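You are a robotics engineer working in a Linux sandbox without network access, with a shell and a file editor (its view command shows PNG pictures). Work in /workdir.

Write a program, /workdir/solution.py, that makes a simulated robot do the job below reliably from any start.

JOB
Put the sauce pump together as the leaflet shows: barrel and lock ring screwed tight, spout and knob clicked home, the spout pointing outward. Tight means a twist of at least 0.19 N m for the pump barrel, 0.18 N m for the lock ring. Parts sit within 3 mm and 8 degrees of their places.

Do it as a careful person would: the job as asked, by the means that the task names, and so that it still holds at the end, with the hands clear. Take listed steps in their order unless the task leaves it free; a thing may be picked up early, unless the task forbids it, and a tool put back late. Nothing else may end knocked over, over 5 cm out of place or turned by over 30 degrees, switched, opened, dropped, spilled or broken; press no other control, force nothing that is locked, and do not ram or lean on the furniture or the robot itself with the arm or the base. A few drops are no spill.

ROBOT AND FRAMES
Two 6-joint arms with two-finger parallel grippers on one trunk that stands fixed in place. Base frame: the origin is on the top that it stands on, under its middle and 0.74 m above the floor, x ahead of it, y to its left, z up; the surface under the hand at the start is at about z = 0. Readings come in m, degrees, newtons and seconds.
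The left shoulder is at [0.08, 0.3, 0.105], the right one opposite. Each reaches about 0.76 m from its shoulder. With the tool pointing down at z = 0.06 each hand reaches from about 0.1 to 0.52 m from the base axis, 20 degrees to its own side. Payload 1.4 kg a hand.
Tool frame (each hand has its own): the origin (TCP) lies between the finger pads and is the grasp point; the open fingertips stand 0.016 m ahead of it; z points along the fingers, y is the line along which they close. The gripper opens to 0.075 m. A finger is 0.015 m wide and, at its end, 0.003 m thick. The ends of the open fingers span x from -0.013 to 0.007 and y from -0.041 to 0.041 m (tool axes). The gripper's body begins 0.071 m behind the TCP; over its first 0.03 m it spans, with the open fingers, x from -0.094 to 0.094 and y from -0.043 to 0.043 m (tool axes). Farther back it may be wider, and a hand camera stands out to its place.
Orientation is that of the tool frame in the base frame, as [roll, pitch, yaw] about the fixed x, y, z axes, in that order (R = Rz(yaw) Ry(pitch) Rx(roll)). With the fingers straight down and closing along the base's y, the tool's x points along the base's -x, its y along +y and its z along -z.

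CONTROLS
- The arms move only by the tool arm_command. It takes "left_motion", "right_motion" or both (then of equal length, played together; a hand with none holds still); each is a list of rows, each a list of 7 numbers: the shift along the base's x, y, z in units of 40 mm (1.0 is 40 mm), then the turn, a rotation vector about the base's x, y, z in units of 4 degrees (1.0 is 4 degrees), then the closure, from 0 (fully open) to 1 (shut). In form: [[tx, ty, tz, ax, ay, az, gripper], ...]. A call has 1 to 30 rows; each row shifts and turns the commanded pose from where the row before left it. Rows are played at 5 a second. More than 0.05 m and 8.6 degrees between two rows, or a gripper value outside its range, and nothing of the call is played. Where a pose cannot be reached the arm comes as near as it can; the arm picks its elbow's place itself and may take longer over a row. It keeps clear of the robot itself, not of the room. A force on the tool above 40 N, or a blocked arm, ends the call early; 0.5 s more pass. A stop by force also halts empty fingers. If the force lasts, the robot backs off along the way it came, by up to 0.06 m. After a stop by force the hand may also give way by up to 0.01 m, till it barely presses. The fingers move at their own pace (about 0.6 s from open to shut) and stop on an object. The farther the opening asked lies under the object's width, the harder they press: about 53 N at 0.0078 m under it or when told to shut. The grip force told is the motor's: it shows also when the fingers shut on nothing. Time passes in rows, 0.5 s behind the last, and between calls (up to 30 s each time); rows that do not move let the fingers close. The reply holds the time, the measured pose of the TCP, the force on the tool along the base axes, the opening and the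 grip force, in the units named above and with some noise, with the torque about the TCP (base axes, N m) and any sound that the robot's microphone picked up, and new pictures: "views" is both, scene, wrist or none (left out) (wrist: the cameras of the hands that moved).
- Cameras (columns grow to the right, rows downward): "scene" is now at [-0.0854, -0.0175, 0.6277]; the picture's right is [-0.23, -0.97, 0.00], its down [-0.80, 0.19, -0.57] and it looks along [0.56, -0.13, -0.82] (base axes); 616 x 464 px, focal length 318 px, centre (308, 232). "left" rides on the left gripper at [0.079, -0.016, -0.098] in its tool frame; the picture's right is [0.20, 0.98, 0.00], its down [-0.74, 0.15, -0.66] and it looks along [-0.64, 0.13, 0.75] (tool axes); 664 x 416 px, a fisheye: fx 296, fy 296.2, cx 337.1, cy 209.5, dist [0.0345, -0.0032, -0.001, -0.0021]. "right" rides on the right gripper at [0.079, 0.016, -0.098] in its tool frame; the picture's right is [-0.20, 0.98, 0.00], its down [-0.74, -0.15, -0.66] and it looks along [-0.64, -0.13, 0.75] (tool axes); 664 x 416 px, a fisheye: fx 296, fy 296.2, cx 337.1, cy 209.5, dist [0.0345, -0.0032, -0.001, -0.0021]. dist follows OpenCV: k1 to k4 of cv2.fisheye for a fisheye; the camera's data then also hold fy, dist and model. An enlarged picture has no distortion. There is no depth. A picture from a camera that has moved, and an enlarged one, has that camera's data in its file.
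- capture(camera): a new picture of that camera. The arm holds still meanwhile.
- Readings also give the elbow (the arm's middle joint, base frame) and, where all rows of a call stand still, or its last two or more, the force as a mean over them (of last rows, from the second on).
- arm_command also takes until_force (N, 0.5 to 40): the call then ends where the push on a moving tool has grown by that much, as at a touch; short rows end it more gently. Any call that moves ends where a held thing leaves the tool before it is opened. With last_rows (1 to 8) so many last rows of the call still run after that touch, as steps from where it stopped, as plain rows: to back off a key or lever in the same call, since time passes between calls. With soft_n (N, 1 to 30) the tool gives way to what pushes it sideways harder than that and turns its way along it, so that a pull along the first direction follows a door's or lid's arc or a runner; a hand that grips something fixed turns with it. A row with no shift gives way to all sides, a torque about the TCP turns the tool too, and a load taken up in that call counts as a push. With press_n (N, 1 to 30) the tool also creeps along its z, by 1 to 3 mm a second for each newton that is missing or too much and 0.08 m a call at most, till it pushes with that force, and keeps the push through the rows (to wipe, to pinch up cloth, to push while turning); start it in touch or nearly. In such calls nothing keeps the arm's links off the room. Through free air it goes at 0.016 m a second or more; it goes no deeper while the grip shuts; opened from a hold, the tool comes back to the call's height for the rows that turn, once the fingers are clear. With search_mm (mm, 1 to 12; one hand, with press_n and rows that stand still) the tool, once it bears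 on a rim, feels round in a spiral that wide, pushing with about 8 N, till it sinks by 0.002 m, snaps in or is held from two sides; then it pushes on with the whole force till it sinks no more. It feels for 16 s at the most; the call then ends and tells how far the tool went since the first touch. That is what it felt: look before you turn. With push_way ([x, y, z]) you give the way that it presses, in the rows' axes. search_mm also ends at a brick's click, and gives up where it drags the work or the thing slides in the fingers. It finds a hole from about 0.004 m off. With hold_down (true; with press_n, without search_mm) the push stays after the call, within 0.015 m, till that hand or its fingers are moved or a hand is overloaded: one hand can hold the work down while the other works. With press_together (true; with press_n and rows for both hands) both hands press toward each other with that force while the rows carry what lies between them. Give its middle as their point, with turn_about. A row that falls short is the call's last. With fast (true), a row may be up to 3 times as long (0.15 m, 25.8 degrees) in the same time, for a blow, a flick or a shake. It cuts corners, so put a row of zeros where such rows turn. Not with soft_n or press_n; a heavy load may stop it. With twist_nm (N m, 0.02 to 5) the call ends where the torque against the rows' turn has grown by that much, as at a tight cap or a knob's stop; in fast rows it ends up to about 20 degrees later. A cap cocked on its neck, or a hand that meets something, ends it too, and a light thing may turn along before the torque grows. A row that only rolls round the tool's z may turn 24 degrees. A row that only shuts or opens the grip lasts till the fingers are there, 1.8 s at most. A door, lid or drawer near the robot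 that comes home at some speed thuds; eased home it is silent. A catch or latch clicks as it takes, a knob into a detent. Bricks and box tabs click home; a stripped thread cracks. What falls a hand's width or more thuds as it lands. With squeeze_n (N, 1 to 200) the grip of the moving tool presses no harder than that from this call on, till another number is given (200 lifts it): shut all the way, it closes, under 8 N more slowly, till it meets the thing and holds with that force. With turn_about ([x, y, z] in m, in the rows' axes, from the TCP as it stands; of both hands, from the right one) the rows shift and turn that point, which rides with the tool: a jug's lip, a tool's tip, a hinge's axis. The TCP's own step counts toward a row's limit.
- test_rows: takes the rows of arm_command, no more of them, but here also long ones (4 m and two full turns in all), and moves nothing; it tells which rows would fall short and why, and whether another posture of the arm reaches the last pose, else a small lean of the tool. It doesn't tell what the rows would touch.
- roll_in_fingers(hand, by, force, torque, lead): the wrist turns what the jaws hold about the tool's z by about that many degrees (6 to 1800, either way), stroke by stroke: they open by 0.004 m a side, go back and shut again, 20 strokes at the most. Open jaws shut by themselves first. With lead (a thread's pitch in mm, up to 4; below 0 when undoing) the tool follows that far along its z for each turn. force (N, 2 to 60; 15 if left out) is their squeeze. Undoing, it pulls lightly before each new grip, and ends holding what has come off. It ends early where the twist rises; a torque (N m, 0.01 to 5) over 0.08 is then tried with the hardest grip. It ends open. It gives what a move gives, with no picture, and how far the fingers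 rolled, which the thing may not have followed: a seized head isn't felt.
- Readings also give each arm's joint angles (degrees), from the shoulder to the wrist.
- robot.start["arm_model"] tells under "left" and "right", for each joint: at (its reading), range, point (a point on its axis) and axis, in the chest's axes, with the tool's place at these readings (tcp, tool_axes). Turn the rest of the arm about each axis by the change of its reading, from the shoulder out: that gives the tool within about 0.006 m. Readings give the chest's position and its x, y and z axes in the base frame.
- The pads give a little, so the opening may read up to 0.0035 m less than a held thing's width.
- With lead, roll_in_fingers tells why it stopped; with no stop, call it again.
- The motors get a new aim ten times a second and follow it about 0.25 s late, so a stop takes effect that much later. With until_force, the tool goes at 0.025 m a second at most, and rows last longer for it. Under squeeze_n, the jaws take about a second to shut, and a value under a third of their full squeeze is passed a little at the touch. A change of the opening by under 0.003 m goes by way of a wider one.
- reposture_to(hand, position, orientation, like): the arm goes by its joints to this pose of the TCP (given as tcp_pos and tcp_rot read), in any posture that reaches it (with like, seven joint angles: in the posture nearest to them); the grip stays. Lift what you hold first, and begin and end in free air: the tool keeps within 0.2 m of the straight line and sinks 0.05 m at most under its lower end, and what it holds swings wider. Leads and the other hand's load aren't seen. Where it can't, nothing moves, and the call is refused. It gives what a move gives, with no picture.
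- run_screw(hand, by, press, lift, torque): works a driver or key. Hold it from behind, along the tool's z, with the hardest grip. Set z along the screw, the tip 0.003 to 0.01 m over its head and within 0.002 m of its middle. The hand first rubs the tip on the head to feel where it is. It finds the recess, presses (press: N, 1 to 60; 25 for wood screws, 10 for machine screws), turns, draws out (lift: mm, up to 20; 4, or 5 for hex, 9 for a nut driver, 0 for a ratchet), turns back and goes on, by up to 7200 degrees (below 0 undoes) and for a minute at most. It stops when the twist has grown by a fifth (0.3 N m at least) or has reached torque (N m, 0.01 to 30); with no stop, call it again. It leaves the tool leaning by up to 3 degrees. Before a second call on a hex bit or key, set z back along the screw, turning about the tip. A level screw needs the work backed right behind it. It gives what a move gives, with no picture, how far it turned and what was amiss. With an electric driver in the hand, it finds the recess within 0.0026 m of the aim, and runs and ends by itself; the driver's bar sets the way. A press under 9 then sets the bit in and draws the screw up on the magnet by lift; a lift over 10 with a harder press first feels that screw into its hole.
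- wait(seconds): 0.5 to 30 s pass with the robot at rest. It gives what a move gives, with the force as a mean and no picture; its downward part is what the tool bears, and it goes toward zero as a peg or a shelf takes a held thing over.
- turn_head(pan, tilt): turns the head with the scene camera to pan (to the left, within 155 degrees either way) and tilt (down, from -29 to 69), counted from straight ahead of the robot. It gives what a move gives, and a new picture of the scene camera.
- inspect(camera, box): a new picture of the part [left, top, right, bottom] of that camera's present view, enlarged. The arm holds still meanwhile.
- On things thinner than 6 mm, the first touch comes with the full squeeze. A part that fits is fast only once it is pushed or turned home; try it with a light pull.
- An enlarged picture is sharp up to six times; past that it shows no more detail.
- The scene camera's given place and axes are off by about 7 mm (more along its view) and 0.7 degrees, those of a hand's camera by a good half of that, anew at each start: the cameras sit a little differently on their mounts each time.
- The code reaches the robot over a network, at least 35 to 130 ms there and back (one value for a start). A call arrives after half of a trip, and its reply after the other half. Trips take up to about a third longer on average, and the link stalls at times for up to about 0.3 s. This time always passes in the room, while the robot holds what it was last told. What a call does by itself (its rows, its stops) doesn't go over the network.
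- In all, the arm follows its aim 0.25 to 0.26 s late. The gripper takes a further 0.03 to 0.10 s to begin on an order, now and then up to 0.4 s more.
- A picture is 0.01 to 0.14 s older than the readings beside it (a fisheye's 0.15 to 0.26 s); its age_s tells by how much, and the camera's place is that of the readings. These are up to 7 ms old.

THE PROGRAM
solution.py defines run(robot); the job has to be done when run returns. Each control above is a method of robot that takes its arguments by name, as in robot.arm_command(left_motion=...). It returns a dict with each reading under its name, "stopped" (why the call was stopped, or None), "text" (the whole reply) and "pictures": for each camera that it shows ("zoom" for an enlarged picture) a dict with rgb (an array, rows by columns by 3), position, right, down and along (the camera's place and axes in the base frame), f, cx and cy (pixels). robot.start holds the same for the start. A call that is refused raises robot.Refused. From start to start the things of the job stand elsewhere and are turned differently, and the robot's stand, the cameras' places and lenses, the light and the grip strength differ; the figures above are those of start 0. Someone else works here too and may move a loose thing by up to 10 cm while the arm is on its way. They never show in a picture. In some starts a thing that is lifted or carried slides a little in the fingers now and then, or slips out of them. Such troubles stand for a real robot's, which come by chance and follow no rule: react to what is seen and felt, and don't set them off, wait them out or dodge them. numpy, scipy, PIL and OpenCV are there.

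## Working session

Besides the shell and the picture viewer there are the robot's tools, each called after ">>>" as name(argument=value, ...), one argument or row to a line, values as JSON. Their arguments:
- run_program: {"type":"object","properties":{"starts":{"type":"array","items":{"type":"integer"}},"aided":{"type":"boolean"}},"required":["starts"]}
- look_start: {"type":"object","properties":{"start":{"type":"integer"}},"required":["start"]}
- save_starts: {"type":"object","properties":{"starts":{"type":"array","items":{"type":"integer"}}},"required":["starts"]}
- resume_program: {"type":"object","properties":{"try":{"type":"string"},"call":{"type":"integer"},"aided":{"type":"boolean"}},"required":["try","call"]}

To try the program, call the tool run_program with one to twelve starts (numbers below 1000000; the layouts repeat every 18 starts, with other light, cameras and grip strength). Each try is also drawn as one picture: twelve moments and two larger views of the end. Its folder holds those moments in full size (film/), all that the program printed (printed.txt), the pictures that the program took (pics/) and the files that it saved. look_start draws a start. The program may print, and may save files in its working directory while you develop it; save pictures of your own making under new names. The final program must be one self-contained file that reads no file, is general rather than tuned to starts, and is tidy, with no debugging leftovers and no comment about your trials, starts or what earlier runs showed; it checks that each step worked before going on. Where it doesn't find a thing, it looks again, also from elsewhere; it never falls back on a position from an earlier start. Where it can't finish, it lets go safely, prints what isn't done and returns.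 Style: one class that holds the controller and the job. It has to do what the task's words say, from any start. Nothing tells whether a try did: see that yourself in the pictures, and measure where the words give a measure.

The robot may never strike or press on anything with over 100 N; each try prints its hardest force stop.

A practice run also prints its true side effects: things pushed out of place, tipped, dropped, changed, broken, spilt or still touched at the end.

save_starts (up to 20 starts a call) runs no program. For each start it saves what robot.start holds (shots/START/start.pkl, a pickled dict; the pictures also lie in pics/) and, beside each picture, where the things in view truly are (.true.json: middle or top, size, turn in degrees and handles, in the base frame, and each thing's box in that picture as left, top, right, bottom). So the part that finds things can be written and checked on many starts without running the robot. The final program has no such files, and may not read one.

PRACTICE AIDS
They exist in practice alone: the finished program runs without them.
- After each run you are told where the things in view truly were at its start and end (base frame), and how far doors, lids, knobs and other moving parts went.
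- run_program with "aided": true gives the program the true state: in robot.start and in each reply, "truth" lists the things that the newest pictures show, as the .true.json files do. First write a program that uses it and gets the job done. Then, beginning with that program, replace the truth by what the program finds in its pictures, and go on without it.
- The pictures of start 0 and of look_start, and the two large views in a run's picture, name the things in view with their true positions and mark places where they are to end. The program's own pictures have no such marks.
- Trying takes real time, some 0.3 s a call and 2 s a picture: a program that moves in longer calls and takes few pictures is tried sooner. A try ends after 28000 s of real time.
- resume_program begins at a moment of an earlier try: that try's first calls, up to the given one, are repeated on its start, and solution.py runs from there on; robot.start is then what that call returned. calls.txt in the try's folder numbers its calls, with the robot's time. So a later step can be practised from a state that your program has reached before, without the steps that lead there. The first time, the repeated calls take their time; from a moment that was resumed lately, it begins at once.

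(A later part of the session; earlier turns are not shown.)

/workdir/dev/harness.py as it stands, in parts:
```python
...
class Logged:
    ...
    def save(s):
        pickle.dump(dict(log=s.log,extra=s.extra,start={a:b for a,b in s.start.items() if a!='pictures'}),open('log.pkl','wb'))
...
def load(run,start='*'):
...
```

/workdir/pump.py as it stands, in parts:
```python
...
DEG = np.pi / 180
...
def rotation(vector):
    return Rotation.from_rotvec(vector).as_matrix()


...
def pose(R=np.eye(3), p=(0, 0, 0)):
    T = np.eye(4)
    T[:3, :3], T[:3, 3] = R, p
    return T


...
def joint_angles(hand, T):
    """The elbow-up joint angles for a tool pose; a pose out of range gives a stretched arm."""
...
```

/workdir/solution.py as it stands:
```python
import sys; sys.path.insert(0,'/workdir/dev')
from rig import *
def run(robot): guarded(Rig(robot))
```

```bash
cd /workdir && cat dev/calls.py; ls runs/043_start316 | grep -v "^fit_\|^pump_" | head -40; cat dev/harness.py | head -60
```

```text
import sys
sys.path[:0]=['/workdir','/workdir/dev']
from pump import *
from harness import *
np.set_printoptions(precision=1,suppress=True,linewidth=220)
run,start,a,b=map(int,sys.argv[1:5]);L=load(run,start)
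for e in L['log']:
    if a<=e['n']<=b:
        k=e['args'];h='left' if 'left_motion' in k else 'right' if 'right_motion' in k else None
        if not h: print(e['n'],e['name'],k);continue
        m=np.array(k[h+'_motion']);r=e['reply']
        print(e['n'],h[0],len(m),'rows',m[:,:3].sum(0)*40,m[:,3:6].sum(0)*4,{a:b for a,b in k.items() if 'motion' not in a and a!='push_way'},'t',r['clock'],'p',np.array(r[h+'_tcp_pos'])*1e3,'F',r[h+'_force'],'w',round(r[h+'_width']*1e3,1),'q',r[h+'_joint angles'],str(r['stopped'])[:40])
calls.txt
cp_barrel.pkl
cp_calibrate_left.pkl
cp_calibrate_right.pkl
cp_clear_hands.pkl
cp_collar.pkl
cp_end.pkl
cp_gasket.pkl
cp_knob.pkl
cp_large_ball.pkl
cp_lay_foot.pkl
cp_lid.pkl
cp_plunger.pkl
cp_ring.pkl
cp_second_collar.pkl
cp_small_ball.pkl
cp_spout.pkl
cp_spring.pkl
cp_start_over.pkl
cp_survey.pkl
film
film.png
first.pkl
log.pkl
log.txt
pics
printed.txt
solution.py
"""dev only: logs calls (without pixels) so that runs can be studied offline"""
import os, pickle, json, glob, numpy as np
class Logged:
    def __init__(s,robot,first=0):
        s._r=robot;s.start=robot.start;s.Refused=robot.Refused;s.log=[];s.n=first;s.tag='';s.extra={}
    def __getattr__(s,name):
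        f=getattr(s._r,name)
        def g(**k):
            s.n+=1
            r=f(**k)
            e={a:b for a,b in r.items() if a!='pictures'}
            e['pictures']={c:{a:b for a,b in p.items() if a!='rgb'} for c,p in r.get('pictures',{}).items()}
            s.log.append(dict(n=s.n,name=name,args=k,tag=s.tag,reply=e))
            return r
        return g
    def save(s):
        pickle.dump(dict(log=s.log,extra=s.extra,start={a:b for a,b in s.start.items() if a!='pictures'}),open('log.pkl','wb'))
def rundir(run,start='*'): return glob.glob(f'/workdir/runs/{run:03d}_start{start}')[0]
def load(run,start='*'):
    L=pickle.load(open(rundir(run,start)+'/log.pkl','rb'));L['dir']=rundir(run,start);state=L['start']
    for e in L['log']:
        if 'clock' in e['reply']: state=e['reply']
        e['state']=state
    fs=sorted((f for f in glob.glob(L['dir']+'/pics/*.png') if not os.path.basename(f).startswith('000_')),key=lambda f:int(os.path.basename(f).split('_')[0]))
    es=[e for e in L['log'] if e['reply']['pictures']]
    if len(fs)!=len(es): print('picture count differs',len(fs),len(es))
    for e,f in zip(es[::-1],fs[::-1]): e['file']=f
    return L
def picture(L,e):
    from PIL import Image
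    (c,p),=e['reply']['pictures'].items();p=dict(p)
    p['rgb']=np.array(Image.open(e['file']).convert('RGB')).astype(np.float32)
    return p
def pictures(L,prefix=''):
    return [(e,picture(L,e)) for e in L['log'] if e['reply']['pictures'] and e['tag'].startswith(prefix)]
```

```bash
cd /workdir && python3 - <<'E' | head -60
import sys
sys.path[:0]=['/workdir','/workdir/dev']
from pump import *
from harness import *
np.set_printoptions(precision=1,suppress=True,linewidth=220)
for s in range(306,318):
    L=load(43,s)
    for e in L['log']:
        t=e['reply'].get('text','')
        if 'out of reach' in t:
            print(s,e['n'],[l for l in t.split('\n') if 'out of reach' in l])
            prev=[x for x in L['log'] if x['n']<e['n']][-1]['state']
            h='left' if 'left_motion' in e['args'] else 'right'
            T=pose(Rotation.from_euler('xyz',prev[h+'_tcp_rot'],degrees=True).as_matrix(),prev[h+'_tcp_pos'])
            for i,r in enumerate(e['args'][h+'_motion']):
                T=pose(rotation(np.array(r[3:6])*4*DEG)@T[:3,:3],T[:3,3]+np.array(r[:3])*.04)
                print(i+1,T[:3,3]*1e3,joint_angles(h,T)/DEG)
E
```

```text
316 168 ['right hand out of reach, approached as far as the arm can: row 28 (row 28: joint 4 at its end (1 is at the shoulder); short by 0.012 m and 4.0 degrees)']
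1 [ 242.9 -286.2   89.7] [ -5.6 -23.4 130.6  73.4   3.1 112.1]
2 [ 246.8 -286.6  108.7] [ -5.6 -23.3 126.3  76.9   3.1 112. ]
3 [ 249.3 -286.9  127.7] [ -5.7 -23.2 122.   80.4   3.1 111.9]
4 [ 250.5 -287.   146.6] [ -5.7 -23.1 117.6  83.9   3.1 111.8]
5 [ 259.2 -276.5  151.3] [ -2.7 -20.2 114.7  83.9   3.  107.7]
6 [ 267.5 -265.2  155.4] [  0.2 -17.2 111.8  83.9   3.  103.6]
7 [ 275.3 -253.2  158.7] [  3.2 -14.2 108.9  83.9   2.9  99.5]
8 [ 282.5 -240.6  161.4] [  6.1 -11.2 106.   83.9   2.9  95.4]
9 [ 289.2 -227.2  163.5] [  9.   -8.3 103.   83.9   2.8  91.3]
10 [ 295.1 -213.3  164.8] [ 12.   -5.3 100.1  83.9   2.7  87.2]
11 [ 300.4 -198.7  165.5] [14.9 -2.3 97.2 83.9  2.7 83.1]
12 [ 304.8 -183.6  165.4] [17.9  0.7 94.3 83.9  2.6 79. ]
13 [ 308.5 -167.9  164.7] [20.8  3.6 91.4 83.9  2.5 74.9]
14 [ 311.2 -151.8  163.2] [23.8  6.6 88.5 83.9  2.5 70.8]
15 [ 313.  -135.3  161.1] [26.7  9.6 85.5 83.9  2.4 66.7]
16 [ 313.8 -118.3  158.3] [29.7 12.6 82.6 83.9  2.4 62.7]
17 [ 313.6 -101.1  154.8] [32.6 15.5 79.7 83.9  2.3 58.6]
18 [312.3 -83.6 150.6] [35.6 18.5 76.8 83.9  2.2 54.5]
19 [309.9 -65.9 145.8] [38.5 21.5 73.9 83.9  2.2 50.4]
20 [306.3 -48.2 140.3] [41.5 24.5 70.9 83.9  2.1 46.3]
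21 [301.6 -30.4 134.1] [44.4 27.4 68.  83.9  2.  42.2]
22 [295.7 -12.6 127.4] [47.3 30.4 65.1 83.9  2.  38.1]
23 [288.5   5.  120. ] [50.3 33.4 62.2 83.9  1.9 34. ]
24 [280.2  22.3 112.1] [53.2 36.4 59.3 83.9  1.8 29.9]
25 [270.6  39.4 103.5] [56.2 39.3 56.3 83.9  1.8 25.8]
26 [259.7  56.   94.4] [59.1 42.3 53.4 83.9  1.7 21.7]
27 [247.7  72.1  84.8] [62.1 45.3 50.5 83.9  1.7 17.6]
28 [234.4  87.6  74.7] [65.  48.3 47.6 83.9  1.6 13.5]
29 [219.9 102.4  64.2] [68.  51.2 44.7 83.9  1.5  9.4]
30 [204.3 116.4  53.1] [70.9 54.2 41.8 83.9  1.5  5.3]
```

```bash
cd /workdir && cp dev/drops.py solution.py
```

```text
(no output)
```

>>> run_program(
  starts=[400,401,402,403,404,405],
  aided=true,
)

```text
start 400: the program ran to its end; ended at 2131 s after 956 calls; force stops 0; side effects: none; picture: runs/044_start400/film.png
truly, at the start (base frame, m): valve foot middle [0.258, 0.014, 0.022], turned 73.0 degrees; large ball middle [0.181, -0.294, 0.01], turned -118.0 degrees; small ball middle [0.399, -0.11, 0.007], turned 90.0 degrees; return spring middle [0.29, 0.111, 0.018], turned 134.0 degrees; plunger middle [0.384, 0.287, 0.05], turned -32.0 degrees; lid gasket middle [0.201, 0.212, 0.004], turned 65.0 degrees; pump lid middle [0.369, 0.072, 0.007], turned -92.0 degrees; portion collar middle [0.18, -0.041, 0.005], turned -172.0 degrees; portion collar middle [0.181, 0.008, 0.005], turned 122.0 degrees; pump barrel middle [0.292, 0.219, 0.05], turned 48.0 degrees; spout tube middle [0.331, -0.173, 0.068], turned 1.0 degrees; lock ring middle [0.003, -0.127, 0.009], turned 60.0 degrees; plunger knob middle [0.364, -0.041, 0.012], turned -44.0 degrees; jet strainer middle [0.341, -0.403, 0.016], turned 90.0 degrees; jet strainer middle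 [0.297, -0.403, 0.016], turned 90.0 degrees; jet strainer middle [0.341, -0.447, 0.016], turned 90.0 degrees
truly, at the end (base frame, m): valve foot middle [0.258, 0.014, 0.022], turned 73.0 degrees; small ball middle [0.268, 0.045, 0.025], turned -40.0 degrees; return spring middle [0.25, -0.011, 0.048], turned 141.0 degrees; plunger middle [0.25, -0.01, 0.116], turned -93.0 degrees; lid gasket middle [0.25, -0.011, 0.09], turned 43.0 degrees; pump lid middle [0.257, 0.013, 0.101], turned 72.0 degrees; portion collar middle [0.358, -0.091, 0.005], turned 129.0 degrees; portion collar middle [0.21, 0.151, 0.005], turned 153.0 degrees; pump barrel middle [0.25, -0.011, 0.068], turned 1.0 degrees; spout tube middle [0.275, 0.07, 0.097], turned 74.0 degrees; lock ring middle [0.25, 0.005, 0.142], turned -1.0 degrees; plunger knob middle [0.284, 0.017, 0.108], turned 98.0 degrees; spray header middle [0.255, -0.67, 0.02], turned -90.0 degrees; jet strainer middle [0.209, -0.447, 0.016], turned 90.0 degrees; jet strainer middle [0.209, -0.403, 0.016], turned 90.0 degrees; jet strainer middle [0.253, -0.447, 0.016], turned 90.0 degrees
Trouble: the gasket slipped out of the fingers.
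Trouble: the lid slipped out of the fingers.
Trouble: the knob slipped out of the fingers.
Trouble: the ring slipped out of the fingers.
Trouble: no hand gets at the knob.
Trouble: no hand gets at the knob.
Trouble: no hand gets at the knob.
Trouble: no hand gets at the knob.
Trouble: no hand gets at the knob.
Trouble: no hand gets at the knob.
Trouble: no hand gets at the knob.
Trouble: no hand gets at the knob.
Trouble: no hand gets at the knob.
Trouble: no hand gets at the knob.
Trouble: no hand gets at the knob.
Not done: fitting the ring, fitting the collar, fitting the second collar, fitting the knob.
calls 956 clock 2065.3 cpu 751

start 401: the program ran to its end; ended at 2018 s after 1006 calls; force stops 0; side effects: none; picture: runs/044_start401/film.png
truly, at the start (base frame, m): valve foot middle [0.298, 0.014, 0.022], turned -136.0 degrees; large ball middle [0.198, 0.149, 0.01], turned 86.0 degrees; small ball middle [0.336, 0.17, 0.007], turned -145.0 degrees; return spring middle [0.497, 0.331, 0.018], turned -135.0 degrees; plunger middle [0.304, 0.31, 0.05], turned -173.0 degrees; lid gasket middle [0.138, 0.044, 0.004], turned 102.0 degrees; pump lid middle [0.443, 0.137, 0.007], turned -88.0 degrees; portion collar middle [0.186, -0.04, 0.005], turned -126.0 degrees; portion collar middle [0.215, -0.211, 0.005], turned 174.0 degrees; pump barrel middle [0.281, 0.173, 0.05], turned -167.0 degrees; spout tube middle [0.449, -0.13, 0.068], turned 2.0 degrees; lock ring middle [0.42, -0.025, 0.009], turned -109.0 degrees; plunger knob middle [0.268, -0.271, 0.012], turned 168.0 degrees; jet strainer middle [0.391, -0.353, 0.016], turned 90.0 degrees; jet strainer middle [0.347, -0.353, 0.016], turned 90.0 degrees; jet strainer middle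 [0.391, -0.397, 0.016], turned 90.0 degrees
truly, at the end (base frame, m): valve foot middle [0.219, 0.028, 0.022], turned 93.0 degrees; large ball middle [0.221, 0.002, 0.028], turned 103.0 degrees; plunger middle [0.221, 0.002, 0.116], turned 131.0 degrees; lid gasket middle [0.221, 0.001, 0.09], turned -55.0 degrees; pump lid middle [0.22, 0.027, 0.101], turned 94.0 degrees; portion collar middle [0.221, 0.002, 0.132], turned -152.0 degrees; portion collar middle [0.348, -0.116, 0.013], turned 175.0 degrees; pump barrel middle [0.221, 0.002, 0.068], turned 163.0 degrees; spout tube middle [0.215, 0.086, 0.097], turned 95.0 degrees; lock ring middle [0.221, 0.002, 0.117], turned -129.0 degrees; plunger knob middle [0.268, -0.271, 0.012], turned 168.0 degrees; spray header middle [0.305, -0.62, 0.02], turned -90.0 degrees
Trouble: the barrel slipped out of the fingers.
Trouble: the gasket slipped out of the fingers.
Trouble: the lid slipped out of the fingers.
Trouble: the second collar slipped out of the fingers.
Trouble: no hand gets at the second collar.
Trouble: no hand gets at the second collar.
Trouble: no hand gets at the second collar.
Trouble: no hand gets at the second collar.
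Trouble: no hand gets at the second collar.
Trouble: no hand gets at the second collar.
Trouble: no hand gets at the second collar.
Trouble: no hand gets at the second collar.
Trouble: no hand gets at the second collar.
Trouble: no hand gets at the second collar.
Trouble: no hand gets at the second collar.
Not done: fitting the second collar, fitting the knob.
calls 1006 clock 1629.8 cpu 601

start 402: the program ran to its end; ended at 1489 s after 851 calls; force stops 0; side effects: none; picture: runs/044_start402/film.png
truly, at the start (base frame, m): valve foot middle [0.271, -0.071, 0.022], turned -32.0 degrees; large ball middle [0.146, -0.152, 0.01], turned 158.0 degrees; small ball middle [0.269, -0.249, 0.007], turned 14.0 degrees; return spring middle [0.35, 0.016, 0.018], turned -166.0 degrees; plunger middle [0.43, -0.008, 0.05], turned 22.0 degrees; lid gasket middle [0.153, 0.044, 0.004], turned 123.0 degrees; pump lid middle [0.389, 0.089, 0.007], turned 1.0 degrees; portion collar middle [0.41, -0.299, 0.005], turned 63.0 degrees; portion collar middle [0.436, -0.243, 0.005], turned 92.0 degrees; pump barrel middle [0.275, 0.208, 0.05], turned 132.0 degrees; spout tube middle [0.443, -0.182, 0.068], turned -4.0 degrees; lock ring middle [0.405, 0.233, 0.009], turned -112.0 degrees; plunger knob middle [0.172, -0.205, 0.012], turned 81.0 degrees; drying block middle [0.363, -0.176, 0.017], turned -94.0 degrees; jet strainer middle [0.391, -0.453, 0.016], turned 90.0 degrees; jet strainer middle [0.347, -0.453, 0.016], turned 90.0 degrees
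truly, at the end (base frame, m): valve foot middle [0.252, -0.005, 0.022], turned 72.0 degrees; large ball middle [0.243, -0.03, 0.028], turned 150.0 degrees; plunger middle [0.244, -0.03, 0.116], turned 35.0 degrees; lid gasket middle [0.244, -0.03, 0.09], turned 103.0 degrees; pump lid middle [0.251, -0.006, 0.101], turned 72.0 degrees; portion collar middle [0.41, -0.299, 0.005], turned 63.0 degrees; portion collar middle [0.435, -0.246, 0.005], turned 99.0 degrees; pump barrel middle [0.244, -0.03, 0.068], turned 73.0 degrees; spout tube middle [0.407, -0.207, 0.067], turned -102.0 degrees; lock ring middle [0.405, 0.233, 0.009], turned -112.0 degrees; plunger knob middle [0.172, -0.205, 0.012], turned 81.0 degrees; jet strainer middle [0.259, -0.497, 0.016], turned 90.0 degrees; jet strainer middle [0.259, -0.453, 0.016], turned 90.0 degrees; spray header middle [0.305, -0.72, 0.02], turned -90.0 degrees; jet strainer middle [0.303, -0.497, 0.016], turned 90.0 degrees; jet strainer middle [0.303, -0.453, 0.016], turned 90.0 degrees
Trouble: the barrel slipped out of the fingers.
Trouble: the spout slipped out of the fingers.
Trouble: the spout does not rest where it was put.
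Trouble: there is no place to which the spout can be moved.
Trouble: there is no place to which the spout can be moved.
Trouble: there is no place to which the spout can be moved.
Trouble: there is no place to which the spout can be moved.
Trouble: there is no place to which the spout can be moved.
Trouble: there is no place to which the spout can be moved.
Trouble: there is no place to which the spout can be moved.
Trouble: there is no place to which the spout can be moved.
Trouble: there is no place to which the spout can be moved.
Trouble: there is no place to which the spout can be moved.
Not done: fitting the spout, fitting the ring, fitting the collar, fitting the second collar, fitting the knob.
calls 851 clock 1269.1 cpu 439

start 403: the program ran to its end; ended at 1861 s after 963 calls; force stops 0; side effects: none; picture: runs/044_start403/film.png
truly, at the start (base frame, m): valve foot middle [0.291, -0.075, 0.022], turned 105.0 degrees; large ball middle [0.365, -0.063, 0.01], turned -92.0 degrees; small ball middle [0.315, -0.315, 0.007], turned 84.0 degrees; return spring middle [0.352, 0.142, 0.018], turned 178.0 degrees; plunger middle [0.36, 0.058, 0.05], turned -164.0 degrees; lid gasket middle [0.212, 0.173, 0.004], turned 38.0 degrees; pump lid middle [0.439, -0.043, 0.007], turned -93.0 degrees; portion collar middle [0.229, -0.323, 0.005], turned -173.0 degrees; portion collar middle [0.415, -0.292, 0.005], turned -65.0 degrees; pump barrel middle [0.369, 0.248, 0.05], turned 138.0 degrees; spout tube middle [0.363, -0.237, 0.068], turned -20.0 degrees; lock ring middle [0.353, -0.388, 0.009], turned 75.0 degrees; plunger knob middle [0.08, -0.117, 0.012], turned 105.0 degrees; drying block middle [0.288, -0.209, 0.017], turned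 -110.0 degrees; jet strainer middle [0.391, -0.503, 0.016], turned 90.0 degrees; jet strainer middle [0.347, -0.503, 0.016], turned 90.0 degrees
truly, at the end (base frame, m): valve foot middle [0.22, 0.028, 0.022], turned 89.0 degrees; large ball middle [0.219, 0.002, 0.028], turned -74.0 degrees; return spring middle [0.22, 0.002, 0.048], turned 137.0 degrees; lid gasket middle [0.219, 0.002, 0.09], turned 14.0 degrees; pump lid middle [0.22, 0.027, 0.101], turned 88.0 degrees; portion collar middle [0.219, 0.002, 0.142], turned -70.0 degrees; portion collar middle [0.219, 0.003, 0.132], turned -7.0 degrees; pump barrel middle [0.22, 0.002, 0.068], turned 88.0 degrees; spout tube middle [0.221, 0.086, 0.097], turned 90.0 degrees; lock ring middle [0.22, 0.002, 0.117], turned 140.0 degrees; plunger knob middle [0.219, 0.003, 0.167], turned 104.0 degrees; jet strainer middle [0.259, -0.547, 0.016], turned 90.0 degrees; jet strainer middle [0.259, -0.503, 0.016], turned 90.0 degrees; jet strainer middle [0.303, -0.547, 0.016], turned 90.0 degrees; jet strainer middle [0.303, -0.503, 0.016], turned 90.0 degrees; spray header middle [0.305, -0.77, 0.02], turned -90.0 degrees
Trouble: the barrel slipped out of the fingers.
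Trouble: the plunger slipped out of the fingers.
Trouble: the ring slipped out of the fingers.
Trouble: the ring is not where it was.
Trouble: the knob slipped out of the fingers.
The pump is put together.
calls 963 clock 1859.6 cpu 363

start 404: the program ran to its end; ended at 1415 s after 752 calls; force stops 0; side effects: none; picture: runs/044_start404/film.png
truly, at the start (base frame, m): valve foot middle [0.316, 0.172, 0.022], turned -11.0 degrees; large ball middle [0.398, -0.148, 0.01], turned -87.0 degrees; return spring middle [0.243, -0.121, 0.018], turned -59.0 degrees; plunger middle [0.307, 0.061, 0.05], turned -76.0 degrees; lid gasket middle [0.322, -0.121, 0.004], turned -34.0 degrees; pump lid middle [0.437, 0.024, 0.007], turned -101.0 degrees; portion collar middle [0.104, -0.038, 0.005], turned 57.0 degrees; portion collar middle [0.317, -0.32, 0.005], turned 115.0 degrees; pump barrel middle [0.154, 0.129, 0.05], turned 124.0 degrees; spout tube middle [0.435, -0.211, 0.068], turned 11.0 degrees; lock ring middle [0.412, -0.117, 0.009], turned 89.0 degrees; plunger knob middle [0.306, -0.033, 0.012], turned 157.0 degrees; drying block middle [0.356, -0.226, 0.017], turned -79.0 degrees; jet strainer middle [0.391, -0.453, 0.016], turned 90.0 degrees; jet strainer middle [0.347, -0.453, 0.016], turned 90.0 degrees; jet strainer middle [0.303, -0.453, 0.016], turned 90.0 degrees
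truly, at the end (base frame, m): valve foot middle [0.199, 0.01, 0.022], turned 92.0 degrees; large ball middle [0.199, -0.016, 0.028], turned -95.0 degrees; small ball middle [0.198, 0.042, 0.025], turned -85.0 degrees; return spring middle [0.2, -0.016, 0.048], turned -32.0 degrees; plunger middle [0.2, -0.016, 0.116], turned -104.0 degrees; lid gasket middle [0.335, -0.112, 0.004], turned -34.0 degrees; pump lid middle [0.437, 0.024, 0.007], turned -101.0 degrees; portion collar middle [0.35, -0.208, 0.013], turned 102.0 degrees; portion collar middle [0.317, -0.32, 0.005], turned 115.0 degrees; pump barrel middle [0.2, -0.016, 0.068], turned 124.0 degrees; spout tube middle [0.435, -0.211, 0.068], turned 11.0 degrees; lock ring middle [0.18, -0.181, 0.009], turned 31.0 degrees; plunger knob middle [0.306, -0.033, 0.012], turned 157.0 degrees; jet strainer middle [0.259, -0.497, 0.016], turned 90.0 degrees; jet strainer middle [0.259, -0.453, 0.016], turned 90.0 degrees; spray header middle [0.305, -0.72, 0.02], turned -90.0 degrees
Trouble: the collar slipped out of the fingers.
Trouble: the barrel slipped out of the fingers.
Trouble: the gasket slipped out of the fingers.
Trouble: no hand gets at the collar.
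Trouble: no hand gets at the collar.
Trouble: no hand gets at the collar.
Trouble: no hand gets at the collar.
Trouble: no hand gets at the collar.
Trouble: no hand gets at the collar.
Trouble: no hand gets at the collar.
Trouble: no hand gets at the collar.
Trouble: no hand gets at the collar.
Trouble: no hand gets at the collar.
Trouble: no hand gets at the collar.
Not done: fitting the gasket, fitting the lid, fitting the spout, fitting the ring, fitting the collar, fitting the second collar, fitting the knob.
calls 752 clock 1123.0 cpu 458

start 405: the program ran to its end; ended at 1753 s after 935 calls; force stops 0; side effects: none; picture: runs/044_start405/film.png
truly, at the start (base frame, m): valve foot middle [0.232, 0.01, 0.022], turned 36.0 degrees; large ball middle [0.237, -0.431, 0.01], turned -101.0 degrees; return spring middle [0.083, -0.011, 0.018], turned 1.0 degrees; plunger middle [0.472, 0.21, 0.05], turned 70.0 degrees; lid gasket middle [0.409, 0.158, 0.004], turned -95.0 degrees; pump lid middle [0.377, -0.018, 0.007], turned -96.0 degrees; portion collar middle [0.378, -0.151, 0.005], turned -70.0 degrees; portion collar middle [0.23, -0.193, 0.005], turned 133.0 degrees; pump barrel middle [0.312, 0.223, 0.05], turned 123.0 degrees; spout tube middle [0.345, -0.256, 0.068], turned 14.0 degrees; lock ring middle [0.227, -0.123, 0.009], turned -22.0 degrees; plunger knob middle [0.289, -0.379, 0.012], turned 175.0 degrees; drying block middle [0.267, -0.276, 0.017], turned -76.0 degrees; jet strainer middle [0.341, -0.503, 0.016], turned 90.0 degrees; sauce pump leaflet middle [0.562, -0.106, 0.133], turned -91.0 degrees; jet strainer middle [0.297, -0.503, 0.016], turned 90.0 degrees
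truly, at the end (base frame, m): valve foot middle [0.218, 0.03, 0.022], turned 91.0 degrees; small ball middle [0.218, 0.061, 0.025], turned -101.0 degrees; return spring middle [0.22, 0.003, 0.048], turned -101.0 degrees; plunger middle [0.219, 0.004, 0.116], turned -49.0 degrees; lid gasket middle [0.219, 0.003, 0.09], turned -135.0 degrees; pump lid middle [0.218, 0.029, 0.101], turned 92.0 degrees; portion collar middle [0.219, 0.004, 0.132], turned -39.0 degrees; portion collar middle [0.219, 0.004, 0.142], turned 135.0 degrees; pump barrel middle [0.219, 0.004, 0.068], turned 79.0 degrees; spout tube middle [0.216, 0.088, 0.097], turned 92.0 degrees; lock ring middle [0.219, 0.004, 0.117], turned 36.0 degrees; plunger knob middle [0.219, 0.004, 0.167], turned -108.0 degrees; jet strainer middle [0.209, -0.547, 0.016], turned 90.0 degrees; jet strainer middle [0.209, -0.503, 0.016], turned 90.0 degrees; jet strainer middle [0.253, -0.547, 0.016], turned 90.0 degrees; spray header middle [0.255, -0.77, 0.02], turned -90.0 degrees
Trouble: the large ball slipped out of the fingers.
Trouble: the small ball slipped out of the fingers.
Trouble: something is in the way of the right hand.
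Trouble: the plunger slipped out of the fingers.
Trouble: the ring slipped out of the fingers.
The pump is put together.
calls 935 clock 1751.0 cpu 315
```

```bash
cd /workdir && grep -a -n "DROP\|ONTO\|TROUBLE" runs/044_start401/log.txt | cut -c1-200 | head -14; grep -a -A28 "DROP second collar" runs/044_start401/log.txt | cut -c1-160 | grep -a "collar\|TROUBLE"; echo; grep -a -n "DROP\|ONTO\|TROUBLE" runs/044_start404/log.txt | cut -c1-200 | head -12; grep -a "find collar" runs/044_start404/log.txt | head -12; cat dev/shot.py
```

```text
1:[0] PLAN DROP {'gasket', 'second collar', 'lid', 'barrel'}
84:[245] DROP barrel from [279.03 151.08  64.39]
85:[247] TROUBLE the barrel slipped out of the fingers ['install', 'insert', 'insert', 'hover_load', 'hover_load', 'hover', 'travel', 'play']
187:[482] DROP gasket from [168.94  65.52 200.53]
189:[484] TROUBLE the gasket slipped out of the fingers ['install', 'insert', 'insert', 'hover_load', 'hover_load', 'hover', 'travel', 'play']
224:[547] DROP lid from [470.97 139.42  54.5 ]
225:[549] TROUBLE the lid slipped out of the fingers ['install', 'insert', 'insert', 'hover_load', 'hover_load', 'hover', 'travel', 'play']
355:[834] ONTO stand
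356:[835] DROP second collar from [ 347.7  -116.68   33.45]
357:[838] TROUBLE the second collar slipped out of the fingers ['install', 'insert', 'insert', 'hover_load', 'hover_load', 'hover', 'travel', 'play']
371:[856] TROUBLE no hand gets at the second collar ['install', 'insert', 'insert', 'fetch', 'unblock']
385:[871] TROUBLE no hand gets at the second collar ['install', 'insert', 'insert', 'fetch', 'unblock']
399:[886] TROUBLE no hand gets at the second collar ['install', 'insert', 'insert', 'fetch', 'unblock']
413:[901] TROUBLE no hand gets at the second collar ['install', 'insert', 'insert', 'fetch', 'unblock']
[835] DROP second collar from [ 347.7  -116.68   33.45]
[838] TROUBLE the second collar slipped out of the fingers ['install', 'insert', 'insert', 'hover_load', 'hover_load', 'hover', 'travel', 'play']
[854]   find second collar 0.27 [195.8  111.38] -0 0.5s
[854]   find second collar fallen 0.30 [351.61 -95.1 ] -106 5.7s
[854]   find second collar 0.94 [ 351.37 -117.23] 0 0.4s
[856] TROUBLE no hand gets at the second collar ['install', 'insert', 'insert', 'fetch', 'unblock']
[869]   find second collar 0.27 [195.76 111.4 ] -0 0.7s
[869]   find second collar fallen 0.31 [351.52 -94.98] -106 6.6s
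[869]   find second collar 0.94 [ 351.37 -117.22] 0 0.4s

1:[0] PLAN DROP {'knob', 'gasket', 'barrel', 'collar'}
45:[133] ONTO stand
46:[134] DROP collar from [ 350.07 -207.73   38.39]
47:[137] TROUBLE the collar slipped out of the fingers ['lay_foot', 'set_aside', 'carry', 'set_down', 'set_down', 'hover', 'travel', 'play']
118:[308] DROP barrel from [164.52 105.53  47.97]
119:[310] TROUBLE the barrel slipped out of the fingers ['install', 'insert', 'insert', 'hover_load', 'hover_load', 'hover', 'travel', 'play']
234:[593] DROP gasket from [ 334.87 -112.91   85.25]
235:[595] TROUBLE the gasket slipped out of the fingers ['install', 'insert', 'insert', 'hover_load', 'hover_load', 'hover', 'travel', 'play']
249:[612] TROUBLE no hand gets at the collar ['install', 'lay_foot', 'set_aside', 'unblock']
263:[626] TROUBLE no hand gets at the collar ['install', 'lay_foot', 'set_aside', 'unblock']
277:[640] TROUBLE no hand gets at the collar ['install', 'lay_foot', 'set_aside', 'unblock']
291:[654] TROUBLE no hand gets at the collar ['install', 'lay_foot', 'set_aside', 'unblock']
[18]   find collar 0.94 [103.45 -38.38] -0 0.7s
[109]   find collar 0.94 [103.46 -38.41] -0 0.8s
[153]   find collar 0.31 [196.04  12.87] -0 0.7s
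[153]   find collar fallen 0.39 [ 360.91 -189.57] -119 0.9s
[153]   find collar 0.91 [ 353.53 -209.41] 0 0.2s
[326]   find collar 0.26 [200.11 -91.96] -0 0.6s
[326]   find collar fallen 0.64 [205.15 -57.27] -92 3.0s
[326]   find collar 0.91 [ 353.52 -209.43] 0 0.2s
[611]   find collar 0.27 [196.46 -72.78] -0 0.9s
[611]   find collar fallen 1.14 [201.39 -35.53] -91 4.1s
[611]   find collar 0.92 [ 353.52 -209.41] 0 0.3s
[625]   find collar 0.27 [196.53 -72.83] -0 0.9s
"""dev: the last whole scene pictures (or a call's picture) of some tries side by side: run/start[/call] ..."""
import sys;sys.path[:0]=['/workdir','/workdir/dev']
from harness import *
import cv2
ims=[]
for a in sys.argv[1:]:
    k=list(map(int,a.split('/')));L=load(*k[:2])
    es=[e for e in L['log'] if e['reply']['pictures'] and (e['n']==k[2] if len(k)>2 else e['name']=='capture' and e['args']['camera']=='scene')]
    im=cv2.imread(es[-1]['file'])
    if len(k)==2: im=cv2.resize(im[90:330,140:460],None,fx=2,fy=2,interpolation=cv2.INTER_CUBIC)
    im=cv2.resize(im,(640,int(640*im.shape[0]/im.shape[1])));im=np.pad(im,((0,max(0,484-len(im))),(0,0),(0,0)))[:484]
    cv2.putText(im,a,(5,18),0,.6,(0,255,255),1,cv2.LINE_AA);ims.append(im)
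ims+=[0*ims[0]]*(len(ims)%2)
cv2.imwrite('/workdir/tmp/a.png',np.vstack([np.hstack(ims[i:i+2]) for i in range(0,len(ims),2)]))
```

```bash
cd /workdir && ls runs/044_start401/film | head -20; python3 - <<'E'
from PIL import Image
import glob
ims=[]
for s in (400,401,402,404):
    fs=sorted(glob.glob(f'runs/044_start{s}/film/*'))
    im=Image.open(fs[-1]).convert('RGB');print(fs[-1],im.size);ims.append(im.resize((720,int(720*im.size[1]/im.size[0]))))
w,h=ims[0].size
o=Image.new('RGB',(2*w,2*h))
for k,im in enumerate(ims): o.paste(im,(k%2*w,k//2*h))
o.save('tmp/a.png')
E
```

```text
00_0s.png
01_90s.png
02_216s.png
03_348s.png
04_607s.png
05_871s.png
06_1118s.png
07_1430s.png
08_1706s.png
09_1813s.png
10_1920s.png
11_2018s.png
runs/044_start400/film/11_2131s.png (640, 400)
runs/044_start401/film/11_2018s.png (640, 400)
runs/044_start402/film/11_1489s.png (640, 400)
runs/044_start404/film/11_1415s.png (640, 400)
```

```bash
cd /workdir && python3 dev/shot.py 44/400 44/401 44/402 44/404
```

```text
(no output)
```

View /workdir/tmp/a.png

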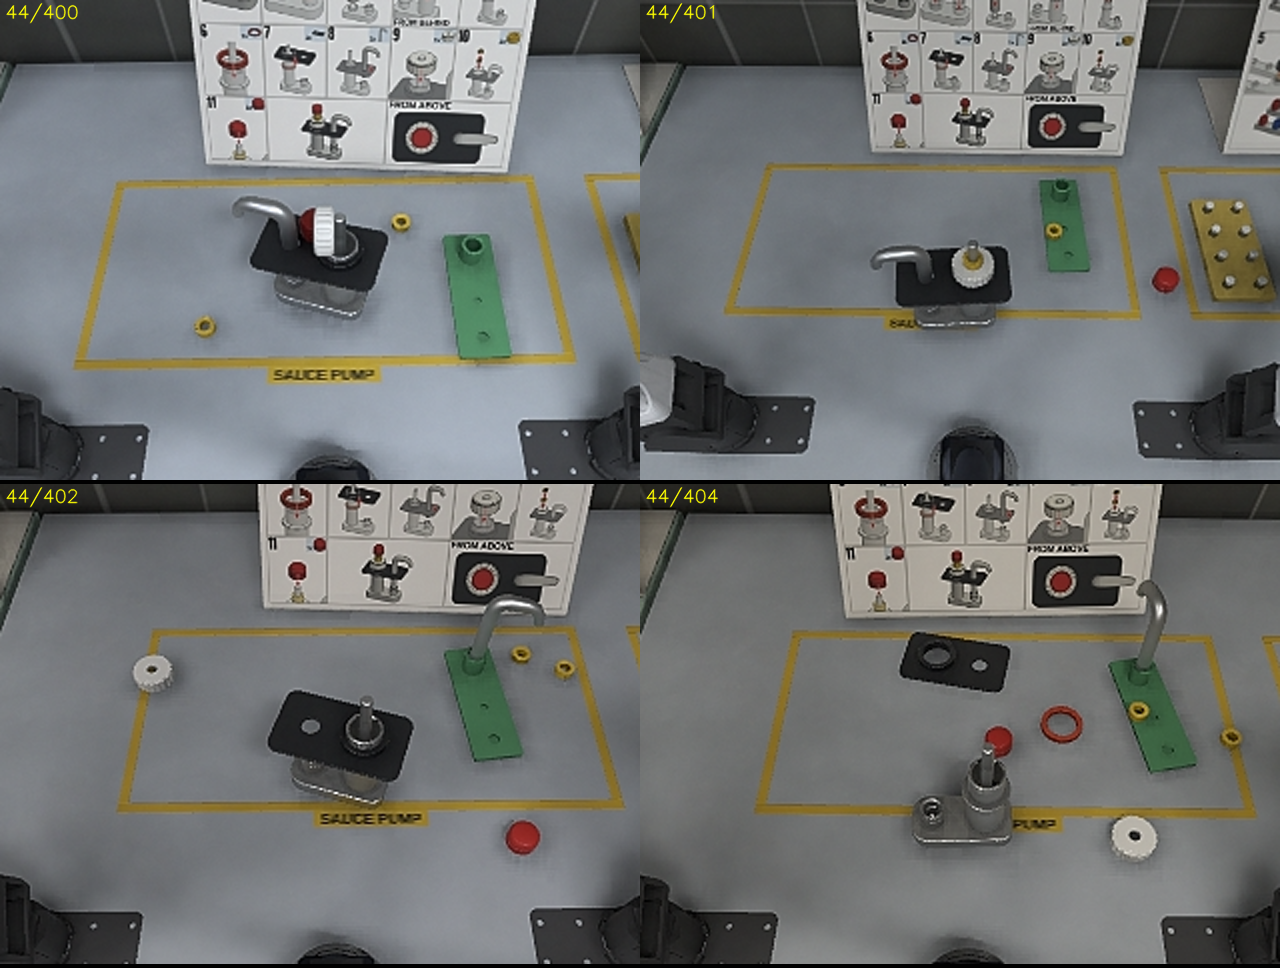

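```bash
cd /workdir && grep -a "find collar" runs/044_start404/log.txt | sed -n 12,34p | cut -c1-100; ls runs/044_start404/fallen* | head; cat dev/fake.py; grep -a -A40 "DROP spout" runs/044_start402/log.txt | grep -a -v "find \(lid\|stand\|knob\|ring\|collar\|second\)" | cut -c1-200 | head -60
```

```text
[625]   find collar 0.27 [196.53 -72.83] -0 0.9s
[625]   find collar fallen 1.10 [197.6 -35.6] -92 3.6s
[625]   find collar 0.92 [ 353.52 -209.42] 0 0.2s
[639]   find collar 0.27 [196.44 -72.81] -0 0.9s
[639]   find collar fallen 1.02 [208.34 -35.36] -84 3.4s
[639]   find collar 0.92 [ 353.51 -209.45] 0 0.2s
[653]   find collar 0.27 [196.48 -72.78] -0 0.8s
[653]   find collar fallen 1.00 [206.07 -35.51] -87 3.7s
[653]   find collar 0.92 [ 353.53 -209.43] 0 0.2s
[667]   find collar 0.27 [196.5 -72.8] -0 0.9s
[667]   find collar fallen 1.07 [209.08 -35.22] -85 3.3s
[667]   find collar 0.92 [ 353.52 -209.42] 0 0.2s
[681]   find collar 0.27 [196.55 -72.87] -0 0.8s
[681]   find collar fallen 1.06 [208.88 -35.23] -85 3.2s
[681]   find collar 0.91 [ 353.52 -209.45] 0 0.2s
[695]   find collar 0.27 [196.52 -72.83] -0 0.8s
[695]   find collar fallen 0.95 [208.6  -35.28] -86 3.3s
[695]   find collar 0.92 [ 353.54 -209.41] 0 0.2s
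[709]   find collar 0.27 [196.45 -72.75] -0 0.8s
[709]   find collar fallen 0.98 [193.39 -35.71] -92 3.3s
[709]   find collar 0.92 [ 353.52 -209.43] 0 0.2s
[723]   find collar 0.27 [196.49 -72.73] -0 0.8s
[723]   find collar fallen 0.96 [208.86 -35.24] -85 3.3s
runs/044_start404/fallen_0153_collar.jpg
runs/044_start404/fallen_0326_collar.jpg
runs/044_start404/fallen_0611_collar.jpg
runs/044_start404/fallen_0625_collar.jpg
runs/044_start404/fallen_0639_collar.jpg
runs/044_start404/fallen_0653_collar.jpg
runs/044_start404/fallen_0667_collar.jpg
runs/044_start404/fallen_0681_collar.jpg
runs/044_start404/fallen_0695_collar.jpg
runs/044_start404/fallen_0709_collar.jpg
"""offline planning test: kinematic stand-in for the robot"""
import sys,time,pickle;sys.path[:0]=['/workdir','/workdir/dev']
from pump import *
np.set_printoptions(precision=2,suppress=True,linewidth=220)
class R: start={'stopped':None};Refused=KeyError
class Fake(PumpAssembler):
    def __init__(s,W,walls,fr):
        PumpAssembler.__init__(s,R);s.q={h:PARKED[h].copy() for h in SIDE};s.parts=dict(W);s.frame=fr;s.log=[];s.rows=0
        s.surroundings=np.vstack([FIXTURE_POINTS,walls,next_kit(fr)]);s.name=None
    def reading(s,h): return link_frames(h,s.q[h])[-1]
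    def width(s,h): return s.opening[h] or GRIPS[s.name].width*MM
    def play(s,h,path,rest=0,**o):
        s.rows+=len(path)
        for q in path:
            if joint_room(s.arms[h],q)<-.3*DEG: s.log.append(f'!limit {s.name} {q/DEG}');break
        if path: s.q[h]=path[-1]
        s.state={'stopped':'twist' if 'twist_nm' in o and s.fitted[s.name][2,3]<SEATS[s.name].home*MM+.3*MM else None}
    def measure(s,h,n,T): return T
    def measure_load(s,*a): return True
    def view_work(s,*a): pass
    def fit(s,p,n,T,*a): return T,1
    def fit_pump(s,*a): pass
    def fit_pump(s,*a): s.place_pump(s.site)
    def see_pump(s):
        for h in SIDE: s.park(h)
        s.place_pump(s.site)
    def close_up(s,h,*a): return h
    def sits_right(s,n): s.see_pump();return True
    def search(s,n):
        s.parts[n]=standing(.45,.25);s.log.append('search '+n)
    def pick(s,h,n,a):
        s.name=n;s.log.append(f'{n[:8]}:{h[0]}{180-lean(a.tool)/DEG:.0f}/{a.merit:.1f}');PumpAssembler.pick(s,h,n,a)
    def hover_load(s,h,a):
        s.log[-1]+=f'>{a.merit:.1f}';PumpAssembler.hover_load(s,h,a)
    def set_down(s,h,a):
        PumpAssembler.set_down(s,h,a);s.log[-1]+=f' ASIDE{a.place[:2,3]}t{180-lean(a.tool)/DEG:.0f}/{a.merit:.1f}'
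    def sweep(s,h,n,t):
        r=PumpAssembler.sweep(s,h,n,t);s.best=max(s.best,r[1]);return r
    def screw(s,n):
        s.name=n;s.best=0;PumpAssembler.screw(s,n);s.log.append(f'screw{s.best}')
def test(k,W,walls,fr,arms=None):
    j=Fake(W,walls,fr);t=time.process_time()
    if arms: j.arms=arms;j.surroundings=walls
    try:
        j.lay_foot();j.log.append(f'SITE{j.site[:2,3]}{heading(j.site)/DEG:.0f}')
        for n in SEATS: j.install(n)
    except Trouble as e: j.log.append(f'TROUBLE {e}')
    print(k,f'cpu{time.process_time()-t:.0f} rows{j.rows}',' | '.join(j.log),flush=True)
if __name__=='__main__':
    from harness import rundir
    for k in sys.argv[1:]:
        if '/' in k:
            st=pickle.load(open(rundir(*map(int,k.split('/')))+'/cp_lay_foot.pkl','rb'))[1];test(k,st['parts'],st['surroundings'],st['frame'],st['arms'])
        else: test(k,*pickle.load(open(f'/workdir/tmp/world{k}.pkl','rb')))
[545] DROP spout from [ 417.55 -179.12   80.26]
[547] TROUBLE the spout slipped out of the fingers ['install', 'insert', 'insert', 'hover_load', 'hover_load', 'hover', 'travel', 'play']
[563]   fit spout -0.05 at [ 411.44 -179.34    3.83] d [-0.71  0.53 -0.17] w [-0.4  -0.45  7.49]
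[563]   fit spout 0.02 at [ 413.26 -179.38    4.07] d [ 0.22 -0.44  0.07] w [ 0.15 -0.1  12.53]
[563]   find spout fallen 0.59 [ 381.07 -237.37] -15 40.7s
[564]   pump 0.76 at [243.68 -29.83   0.  ] 72.2 d [ 0.12 -0.08  0.  ] w [ 0.    0.   -0.02]
[564]   fit plunger 0.73 at [243.62 -30.02  65.97] d [-0.06 -0.19 -0.03] w [ 0.12  0.11 -0.  ]
[564]   fit lid 0.89 at [243.8  -29.9   93.97] d [ 0.12 -0.07 -0.03] w [-0.04  0.07 -0.  ]
[565]   pump 0.77 at [243.64 -29.8    0.  ] 72.2 d [-0.04  0.03  0.  ] w [0.   0.   0.01]
[565]   fit plunger 0.73 at [243.59 -30.    65.98] d [-0.05 -0.2  -0.02] w [ 0.12  0.06 -0.  ]
[565]   fit lid 0.89 at [243.79 -29.87  93.98] d [ 0.15 -0.07 -0.02] w [-0.05  0.07 -0.01]
[565] PICK spout right tilt 15 merit 2.0 at [ 381.07 -237.37]
[570]   fit spout 0.54 at [ 368.94 -234.52    9.47] d [-12.13   2.85  -0.27] w [ 6.44 -1.15 -0.09]
[577]   fit spout 0.55 at [ 369.28 -238.82   75.8 ] d [ 0.04 -3.82 10.54] w [2.31 1.45 1.96]
[577] SETDOWN merit 2.2 to [373.51 -62.06   9.74] tilt 15 q [ 44.55  40.38  71.47  52.01  -8.11 -29.6 ]
[580]   fit spout 0.67 at [376.54 -65.19  77.9 ] d [-0.36 -2.43 -0.74] w [1.14 0.45 0.19]
[584]   fit spout 0.79 at [372.88 -63.2   19.44] d [-0.24 -0.84  0.29] w [-0.02  0.23 -0.02]
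[587]   fit spout 0.69 at [370.99 -66.02   9.45] d [-2.53 -3.95 -0.29] w [-1.54 -5.9   3.03]
[587] PICK spout left tilt 32 merit 2.0 at [370.99 -66.02]
[594]   fit spout 0.74 at [378.64 -69.67   8.32] d [ 7.65 -3.65 -1.12] w [-0.33  4.68  0.36]
[602]   fit spout 0.68 at [378.27 -68.44  60.73] d [ 0.25 -0.91  0.52] w [-0.13  0.06  0.4 ]
[602] SETDOWN merit 1.7 to [ 413.21 -178.94    4.  ] tilt 58 q [-62.98  46.65  61.91  28.6  -42.12 -34.27]
[605]   fit spout 0.64 at [ 413.1  -179.1    60.76] d [-0.33  0.61  0.24] w [ 0.34 -0.52 -0.19]
[607]   fit spout 0.58 at [ 412.76 -178.9    60.5 ] d [-0.35  0.12 -0.35] w [ 0.01 -0.2  -0.09]
[607]   fit stand 0.60 at [ 414.25 -179.47    0.25] d [1.12 0.47 0.25] w [ 0.   -0.   -0.06]
[614]   fit spout 0.58 at [ 417.75 -179.01   35.31] d [ 3.28 -0.49 -0.98] w [-0.86 -5.85 -1.09]
[614]   fit stand 0.67 at [ 412.99 -179.34    1.43] d [-1.27  0.13  1.18] w [-0.   -0.   -1.16]
[620]   fit spout 0.67 at [ 412.09 -178.49   36.59] d [-0.07  0.05  0.06] w [-0.03 -0.08 -0.02]
[620]   fit stand 0.69 at [ 412.82 -179.39    1.5 ] d [-0.17 -0.05  0.07] w [ 0.   -0.    0.16]
[623]   aligned [-0.3   0.69 -1.3 ] lean 2.2
[624]    ! {'until_force': 6} ["left joints allow a turn about the tool's z of: [150.0, -80.0]", "stopped in row 9 (left hand): the force on the tool changed by as much as was asked; the commanded pos
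[625]    ! {'until_force': 6} ["left joints allow a turn about the tool's z of: [150.0, -80.0]", "stopped in row 3 (left hand): the force on the tool changed by as much as was asked; the commanded pos
[625] LOWER spout False [-0.19  1.05 18.86]  p [ 406.34 -179.21  103.23] F [-0.7, 0.0, -0.9] M [0.0, -0.04, -0.01] w 16.9
[628]   fit spout 0.65 at [ 413.11 -178.2    39.22] d [ 0.35  0.03 -0.21] w [-0.02 -0.23 -0.03]
[628]   fit stand 0.69 at [ 410.69 -178.15    1.28] d [-2.12  1.24 -0.22] w [ 0.   -0.    0.49]
[635]   fit spout 0.64 at [ 410.41 -177.37   35.59] d [-0.18 -0.    0.1 ] w [-0.01  0.28  0.04]
```

```bash
cd /workdir && grep -a -A75 "DROP spout" runs/044_start402/log.txt | tail -36 | grep -a -v "find \(lid\|knob\|ring\|collar\|second\)" | cut -c1-180 | head -40; python3 - <<'E'
import cv2,numpy as np,glob
fs=['runs/044_start404/fallen_0611_collar.jpg','runs/044_start404/fallen_0326_collar.jpg']+sorted(glob.glob('runs/044_start402/fit_06[3-6]*_spout.jpg'))[-4:]
ims=[cv2.imread(f) for f in fs];print(fs)
cv2.imwrite('tmp/a.png',np.vstack([np.hstack(ims[:3]),np.hstack(ims[3:])]))
E
```

```text
[635]   fit spout 0.64 at [ 410.41 -177.37   35.59] d [-0.18 -0.    0.1 ] w [-0.01  0.28  0.04]
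[635]   fit stand 0.63 at [ 410.53 -179.37    1.37] d [-0.16 -1.21  0.1 ] w [ 0.   -0.   -0.21]
[640]   fit spout 0.64 at [ 410.45 -180.26   38.14] d [ 0.24  0.02 -0.15] w [ 0.02 -0.27 -0.07]
[640]   fit stand 0.71 at [ 409.46 -179.22    1.29] d [-1.07  0.14 -0.08] w [ 0.   -0.    0.41]
[643]   aligned [-0.73  0.84 -0.41] lean 2.0
[644]    ! {'until_force': 6} ["left joints allow a turn about the tool's z of: [150.0, -80.0]", "stopped in row 8 (left hand): the force on the tool changed by as much as was aske
[645]    ! {'until_force': 6} ["left joints allow a turn about the tool's z of: [150.0, -80.0]", "stopped in row 3 (left hand): the force on the tool changed by as much as was aske
[646]    ! {'press_n': 5, 'search_mm': 3, 'push_way': [0.0, 0.0, -1.0]} ["left joints allow a turn about the tool's z of: [150.0, -80.0]", 'the left tool went since the first touch
[647]    ! {'until_force': 6} ["left joints allow a turn about the tool's z of: [150.0, -80.0]", "stopped in row 3 (left hand): the force on the tool changed by as much as was aske
[647] LOWER spout False [ 7.71 -3.22 -0.68]  p [ 407.68 -181.56   83.46] F [-0.1, -0.82, 2.33] M [-0.02, -0.01, -0.01] w 16.9
[650]   fit spout 0.46 at [ 415.44 -179.69   33.17] d [ 1.32  0.48 -1.11] w [ 0.73 -0.46 -0.39]
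[650]   fit stand 0.20 at [ 416.33 -171.89    2.55] d [6.87 7.34 1.26] w [-0.  -0.   3.2]
[655]   fit spout 0.43 at [ 408.83 -178.75   37.97] d [-0.65  0.04  0.06] w [-0.    0.38  0.  ]
[655]   fit stand 0.19 at [ 414.4  -170.93    2.1 ] d [4.94 8.29 0.81] w [-0.   -0.    3.04]
[659]   aligned [ 0.34 -0.22 -0.08] lean 2.3
[660]    ! {'until_force': 6} ["left joints allow a turn about the tool's z of: [150.0, -80.0]", "stopped in row 3 (left hand): the force on the tool changed by as much as was aske
[661]    ! {'press_n': 5, 'search_mm': 3, 'push_way': [0.0, 0.0, -1.0]} ["left joints allow a turn about the tool's z of: [150.0, -80.0]", 'the left tool went since the first touch
[662]    ! {'until_force': 6} ["left joints allow a turn about the tool's z of: [150.0, -80.0]", "stopped in row 2 (left hand): the force on the tool changed by as much as was aske
[662] LOWER spout False [ 8.24 -6.87 -1.74]  p [ 406.54 -181.94   83.24] F [-1.9, 3.0, -0.8] M [-0.09, -0.08, 0.04] w 16.9
[665]   fit spout 0.66 at [ 414.4  -183.83   33.12] d [-1.23 -0.1  -0.02] w [-0.12  0.66 -0.05]
[665]   fit stand 0.69 at [ 412.82 -183.64    2.01] d [ 3.36 -4.42  0.71] w [-0.   -0.    4.35]
[670]   fit spout 0.66 at [ 414.22 -183.55   37.43] d [ 1.7  -0.3   0.39] w [-0.18 -0.82  0.  ]
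[670]   fit stand 0.69 at [ 412.77 -182.73    1.98] d [-0.05  0.91 -0.03] w [ 0.  -0.   0.6]
[673]   aligned [-1.03 -0.5   0.2 ] lean 2.2
[674]    ! {'until_force': 6} ["left joints allow a turn about the tool's z of: [150.0, -80.0]", "stopped in row 3 (left hand): the force on the tool changed by as much as was aske
[675]    ! {'press_n': 5, 'search_mm': 3, 'push_way': [0.0, 0.0, -1.0]} ["left joints allow a turn about the tool's z of: [150.0, -80.0]", 'the left tool went since the first touch
[676] LOWER spout False [ 6.77 -2.71  1.56]  p [ 410.26 -184.47   87.2 ] F [-0.08, -0.58, 0.41] M [-0.01, -0.08, 0.04] w 16.9
[679]   fit spout 0.39 at [ 416.5  -182.56   33.89] d [-0.88  0.33 -0.51] w [ 0.21  0.31 -0.08]
[679]   fit stand 0.18 at [ 411.26 -180.8     2.43] d [-1.51  1.93  0.46] w [-0.   -0.    4.61]
[684]   fit spout 0.42 at [ 411.44 -182.79   39.27] d [-0.55  0.06  0.13] w [ 0.07  0.36 -0.02]
[684]   fit stand 0.19 at [ 414.04 -180.19    2.37] d [1.27 2.55 0.39] w [-0.    0.    4.01]
[687]   aligned [ 0.25 -0.4   0.13] lean 1.8
[688]    ! {'until_force': 6} ["left joints allow a turn about the tool's z of: [150.0, -80.0]", "stopped in row 3 (left hand): the force on the tool changed by as much as was aske
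[689]    ! {'press_n': 5, 'search_mm': 3, 'push_way': [0.0, 0.0, -1.0]} ["left joints allow a turn about the tool's z of: [150.0, -80.0]", 'the left tool went since the first touch
[690] LOWER spout False [ 5.35 -1.3  -2.99]  p [ 408.98 -183.36   82.91] F [-0.4, 0.15, 0.25] M [-0.02, -0.08, -0.01] w 16.9
[695]   fit spout 0.77 at [ 413.82 -179.48    5.8 ] d [0.65 0.   0.17] w [ 0.01 -0.37 -0.05]
['runs/044_start404/fallen_0611_collar.jpg', 'runs/044_start404/fallen_0326_collar.jpg', 'runs/044_start402/fit_0640_spout.jpg', 'runs/044_start402/fit_0650_spout.jpg', 'runs/044_start402/fit_0655_spout.jpg', 'runs/044_start402/fit_0665_spout.jpg']
```

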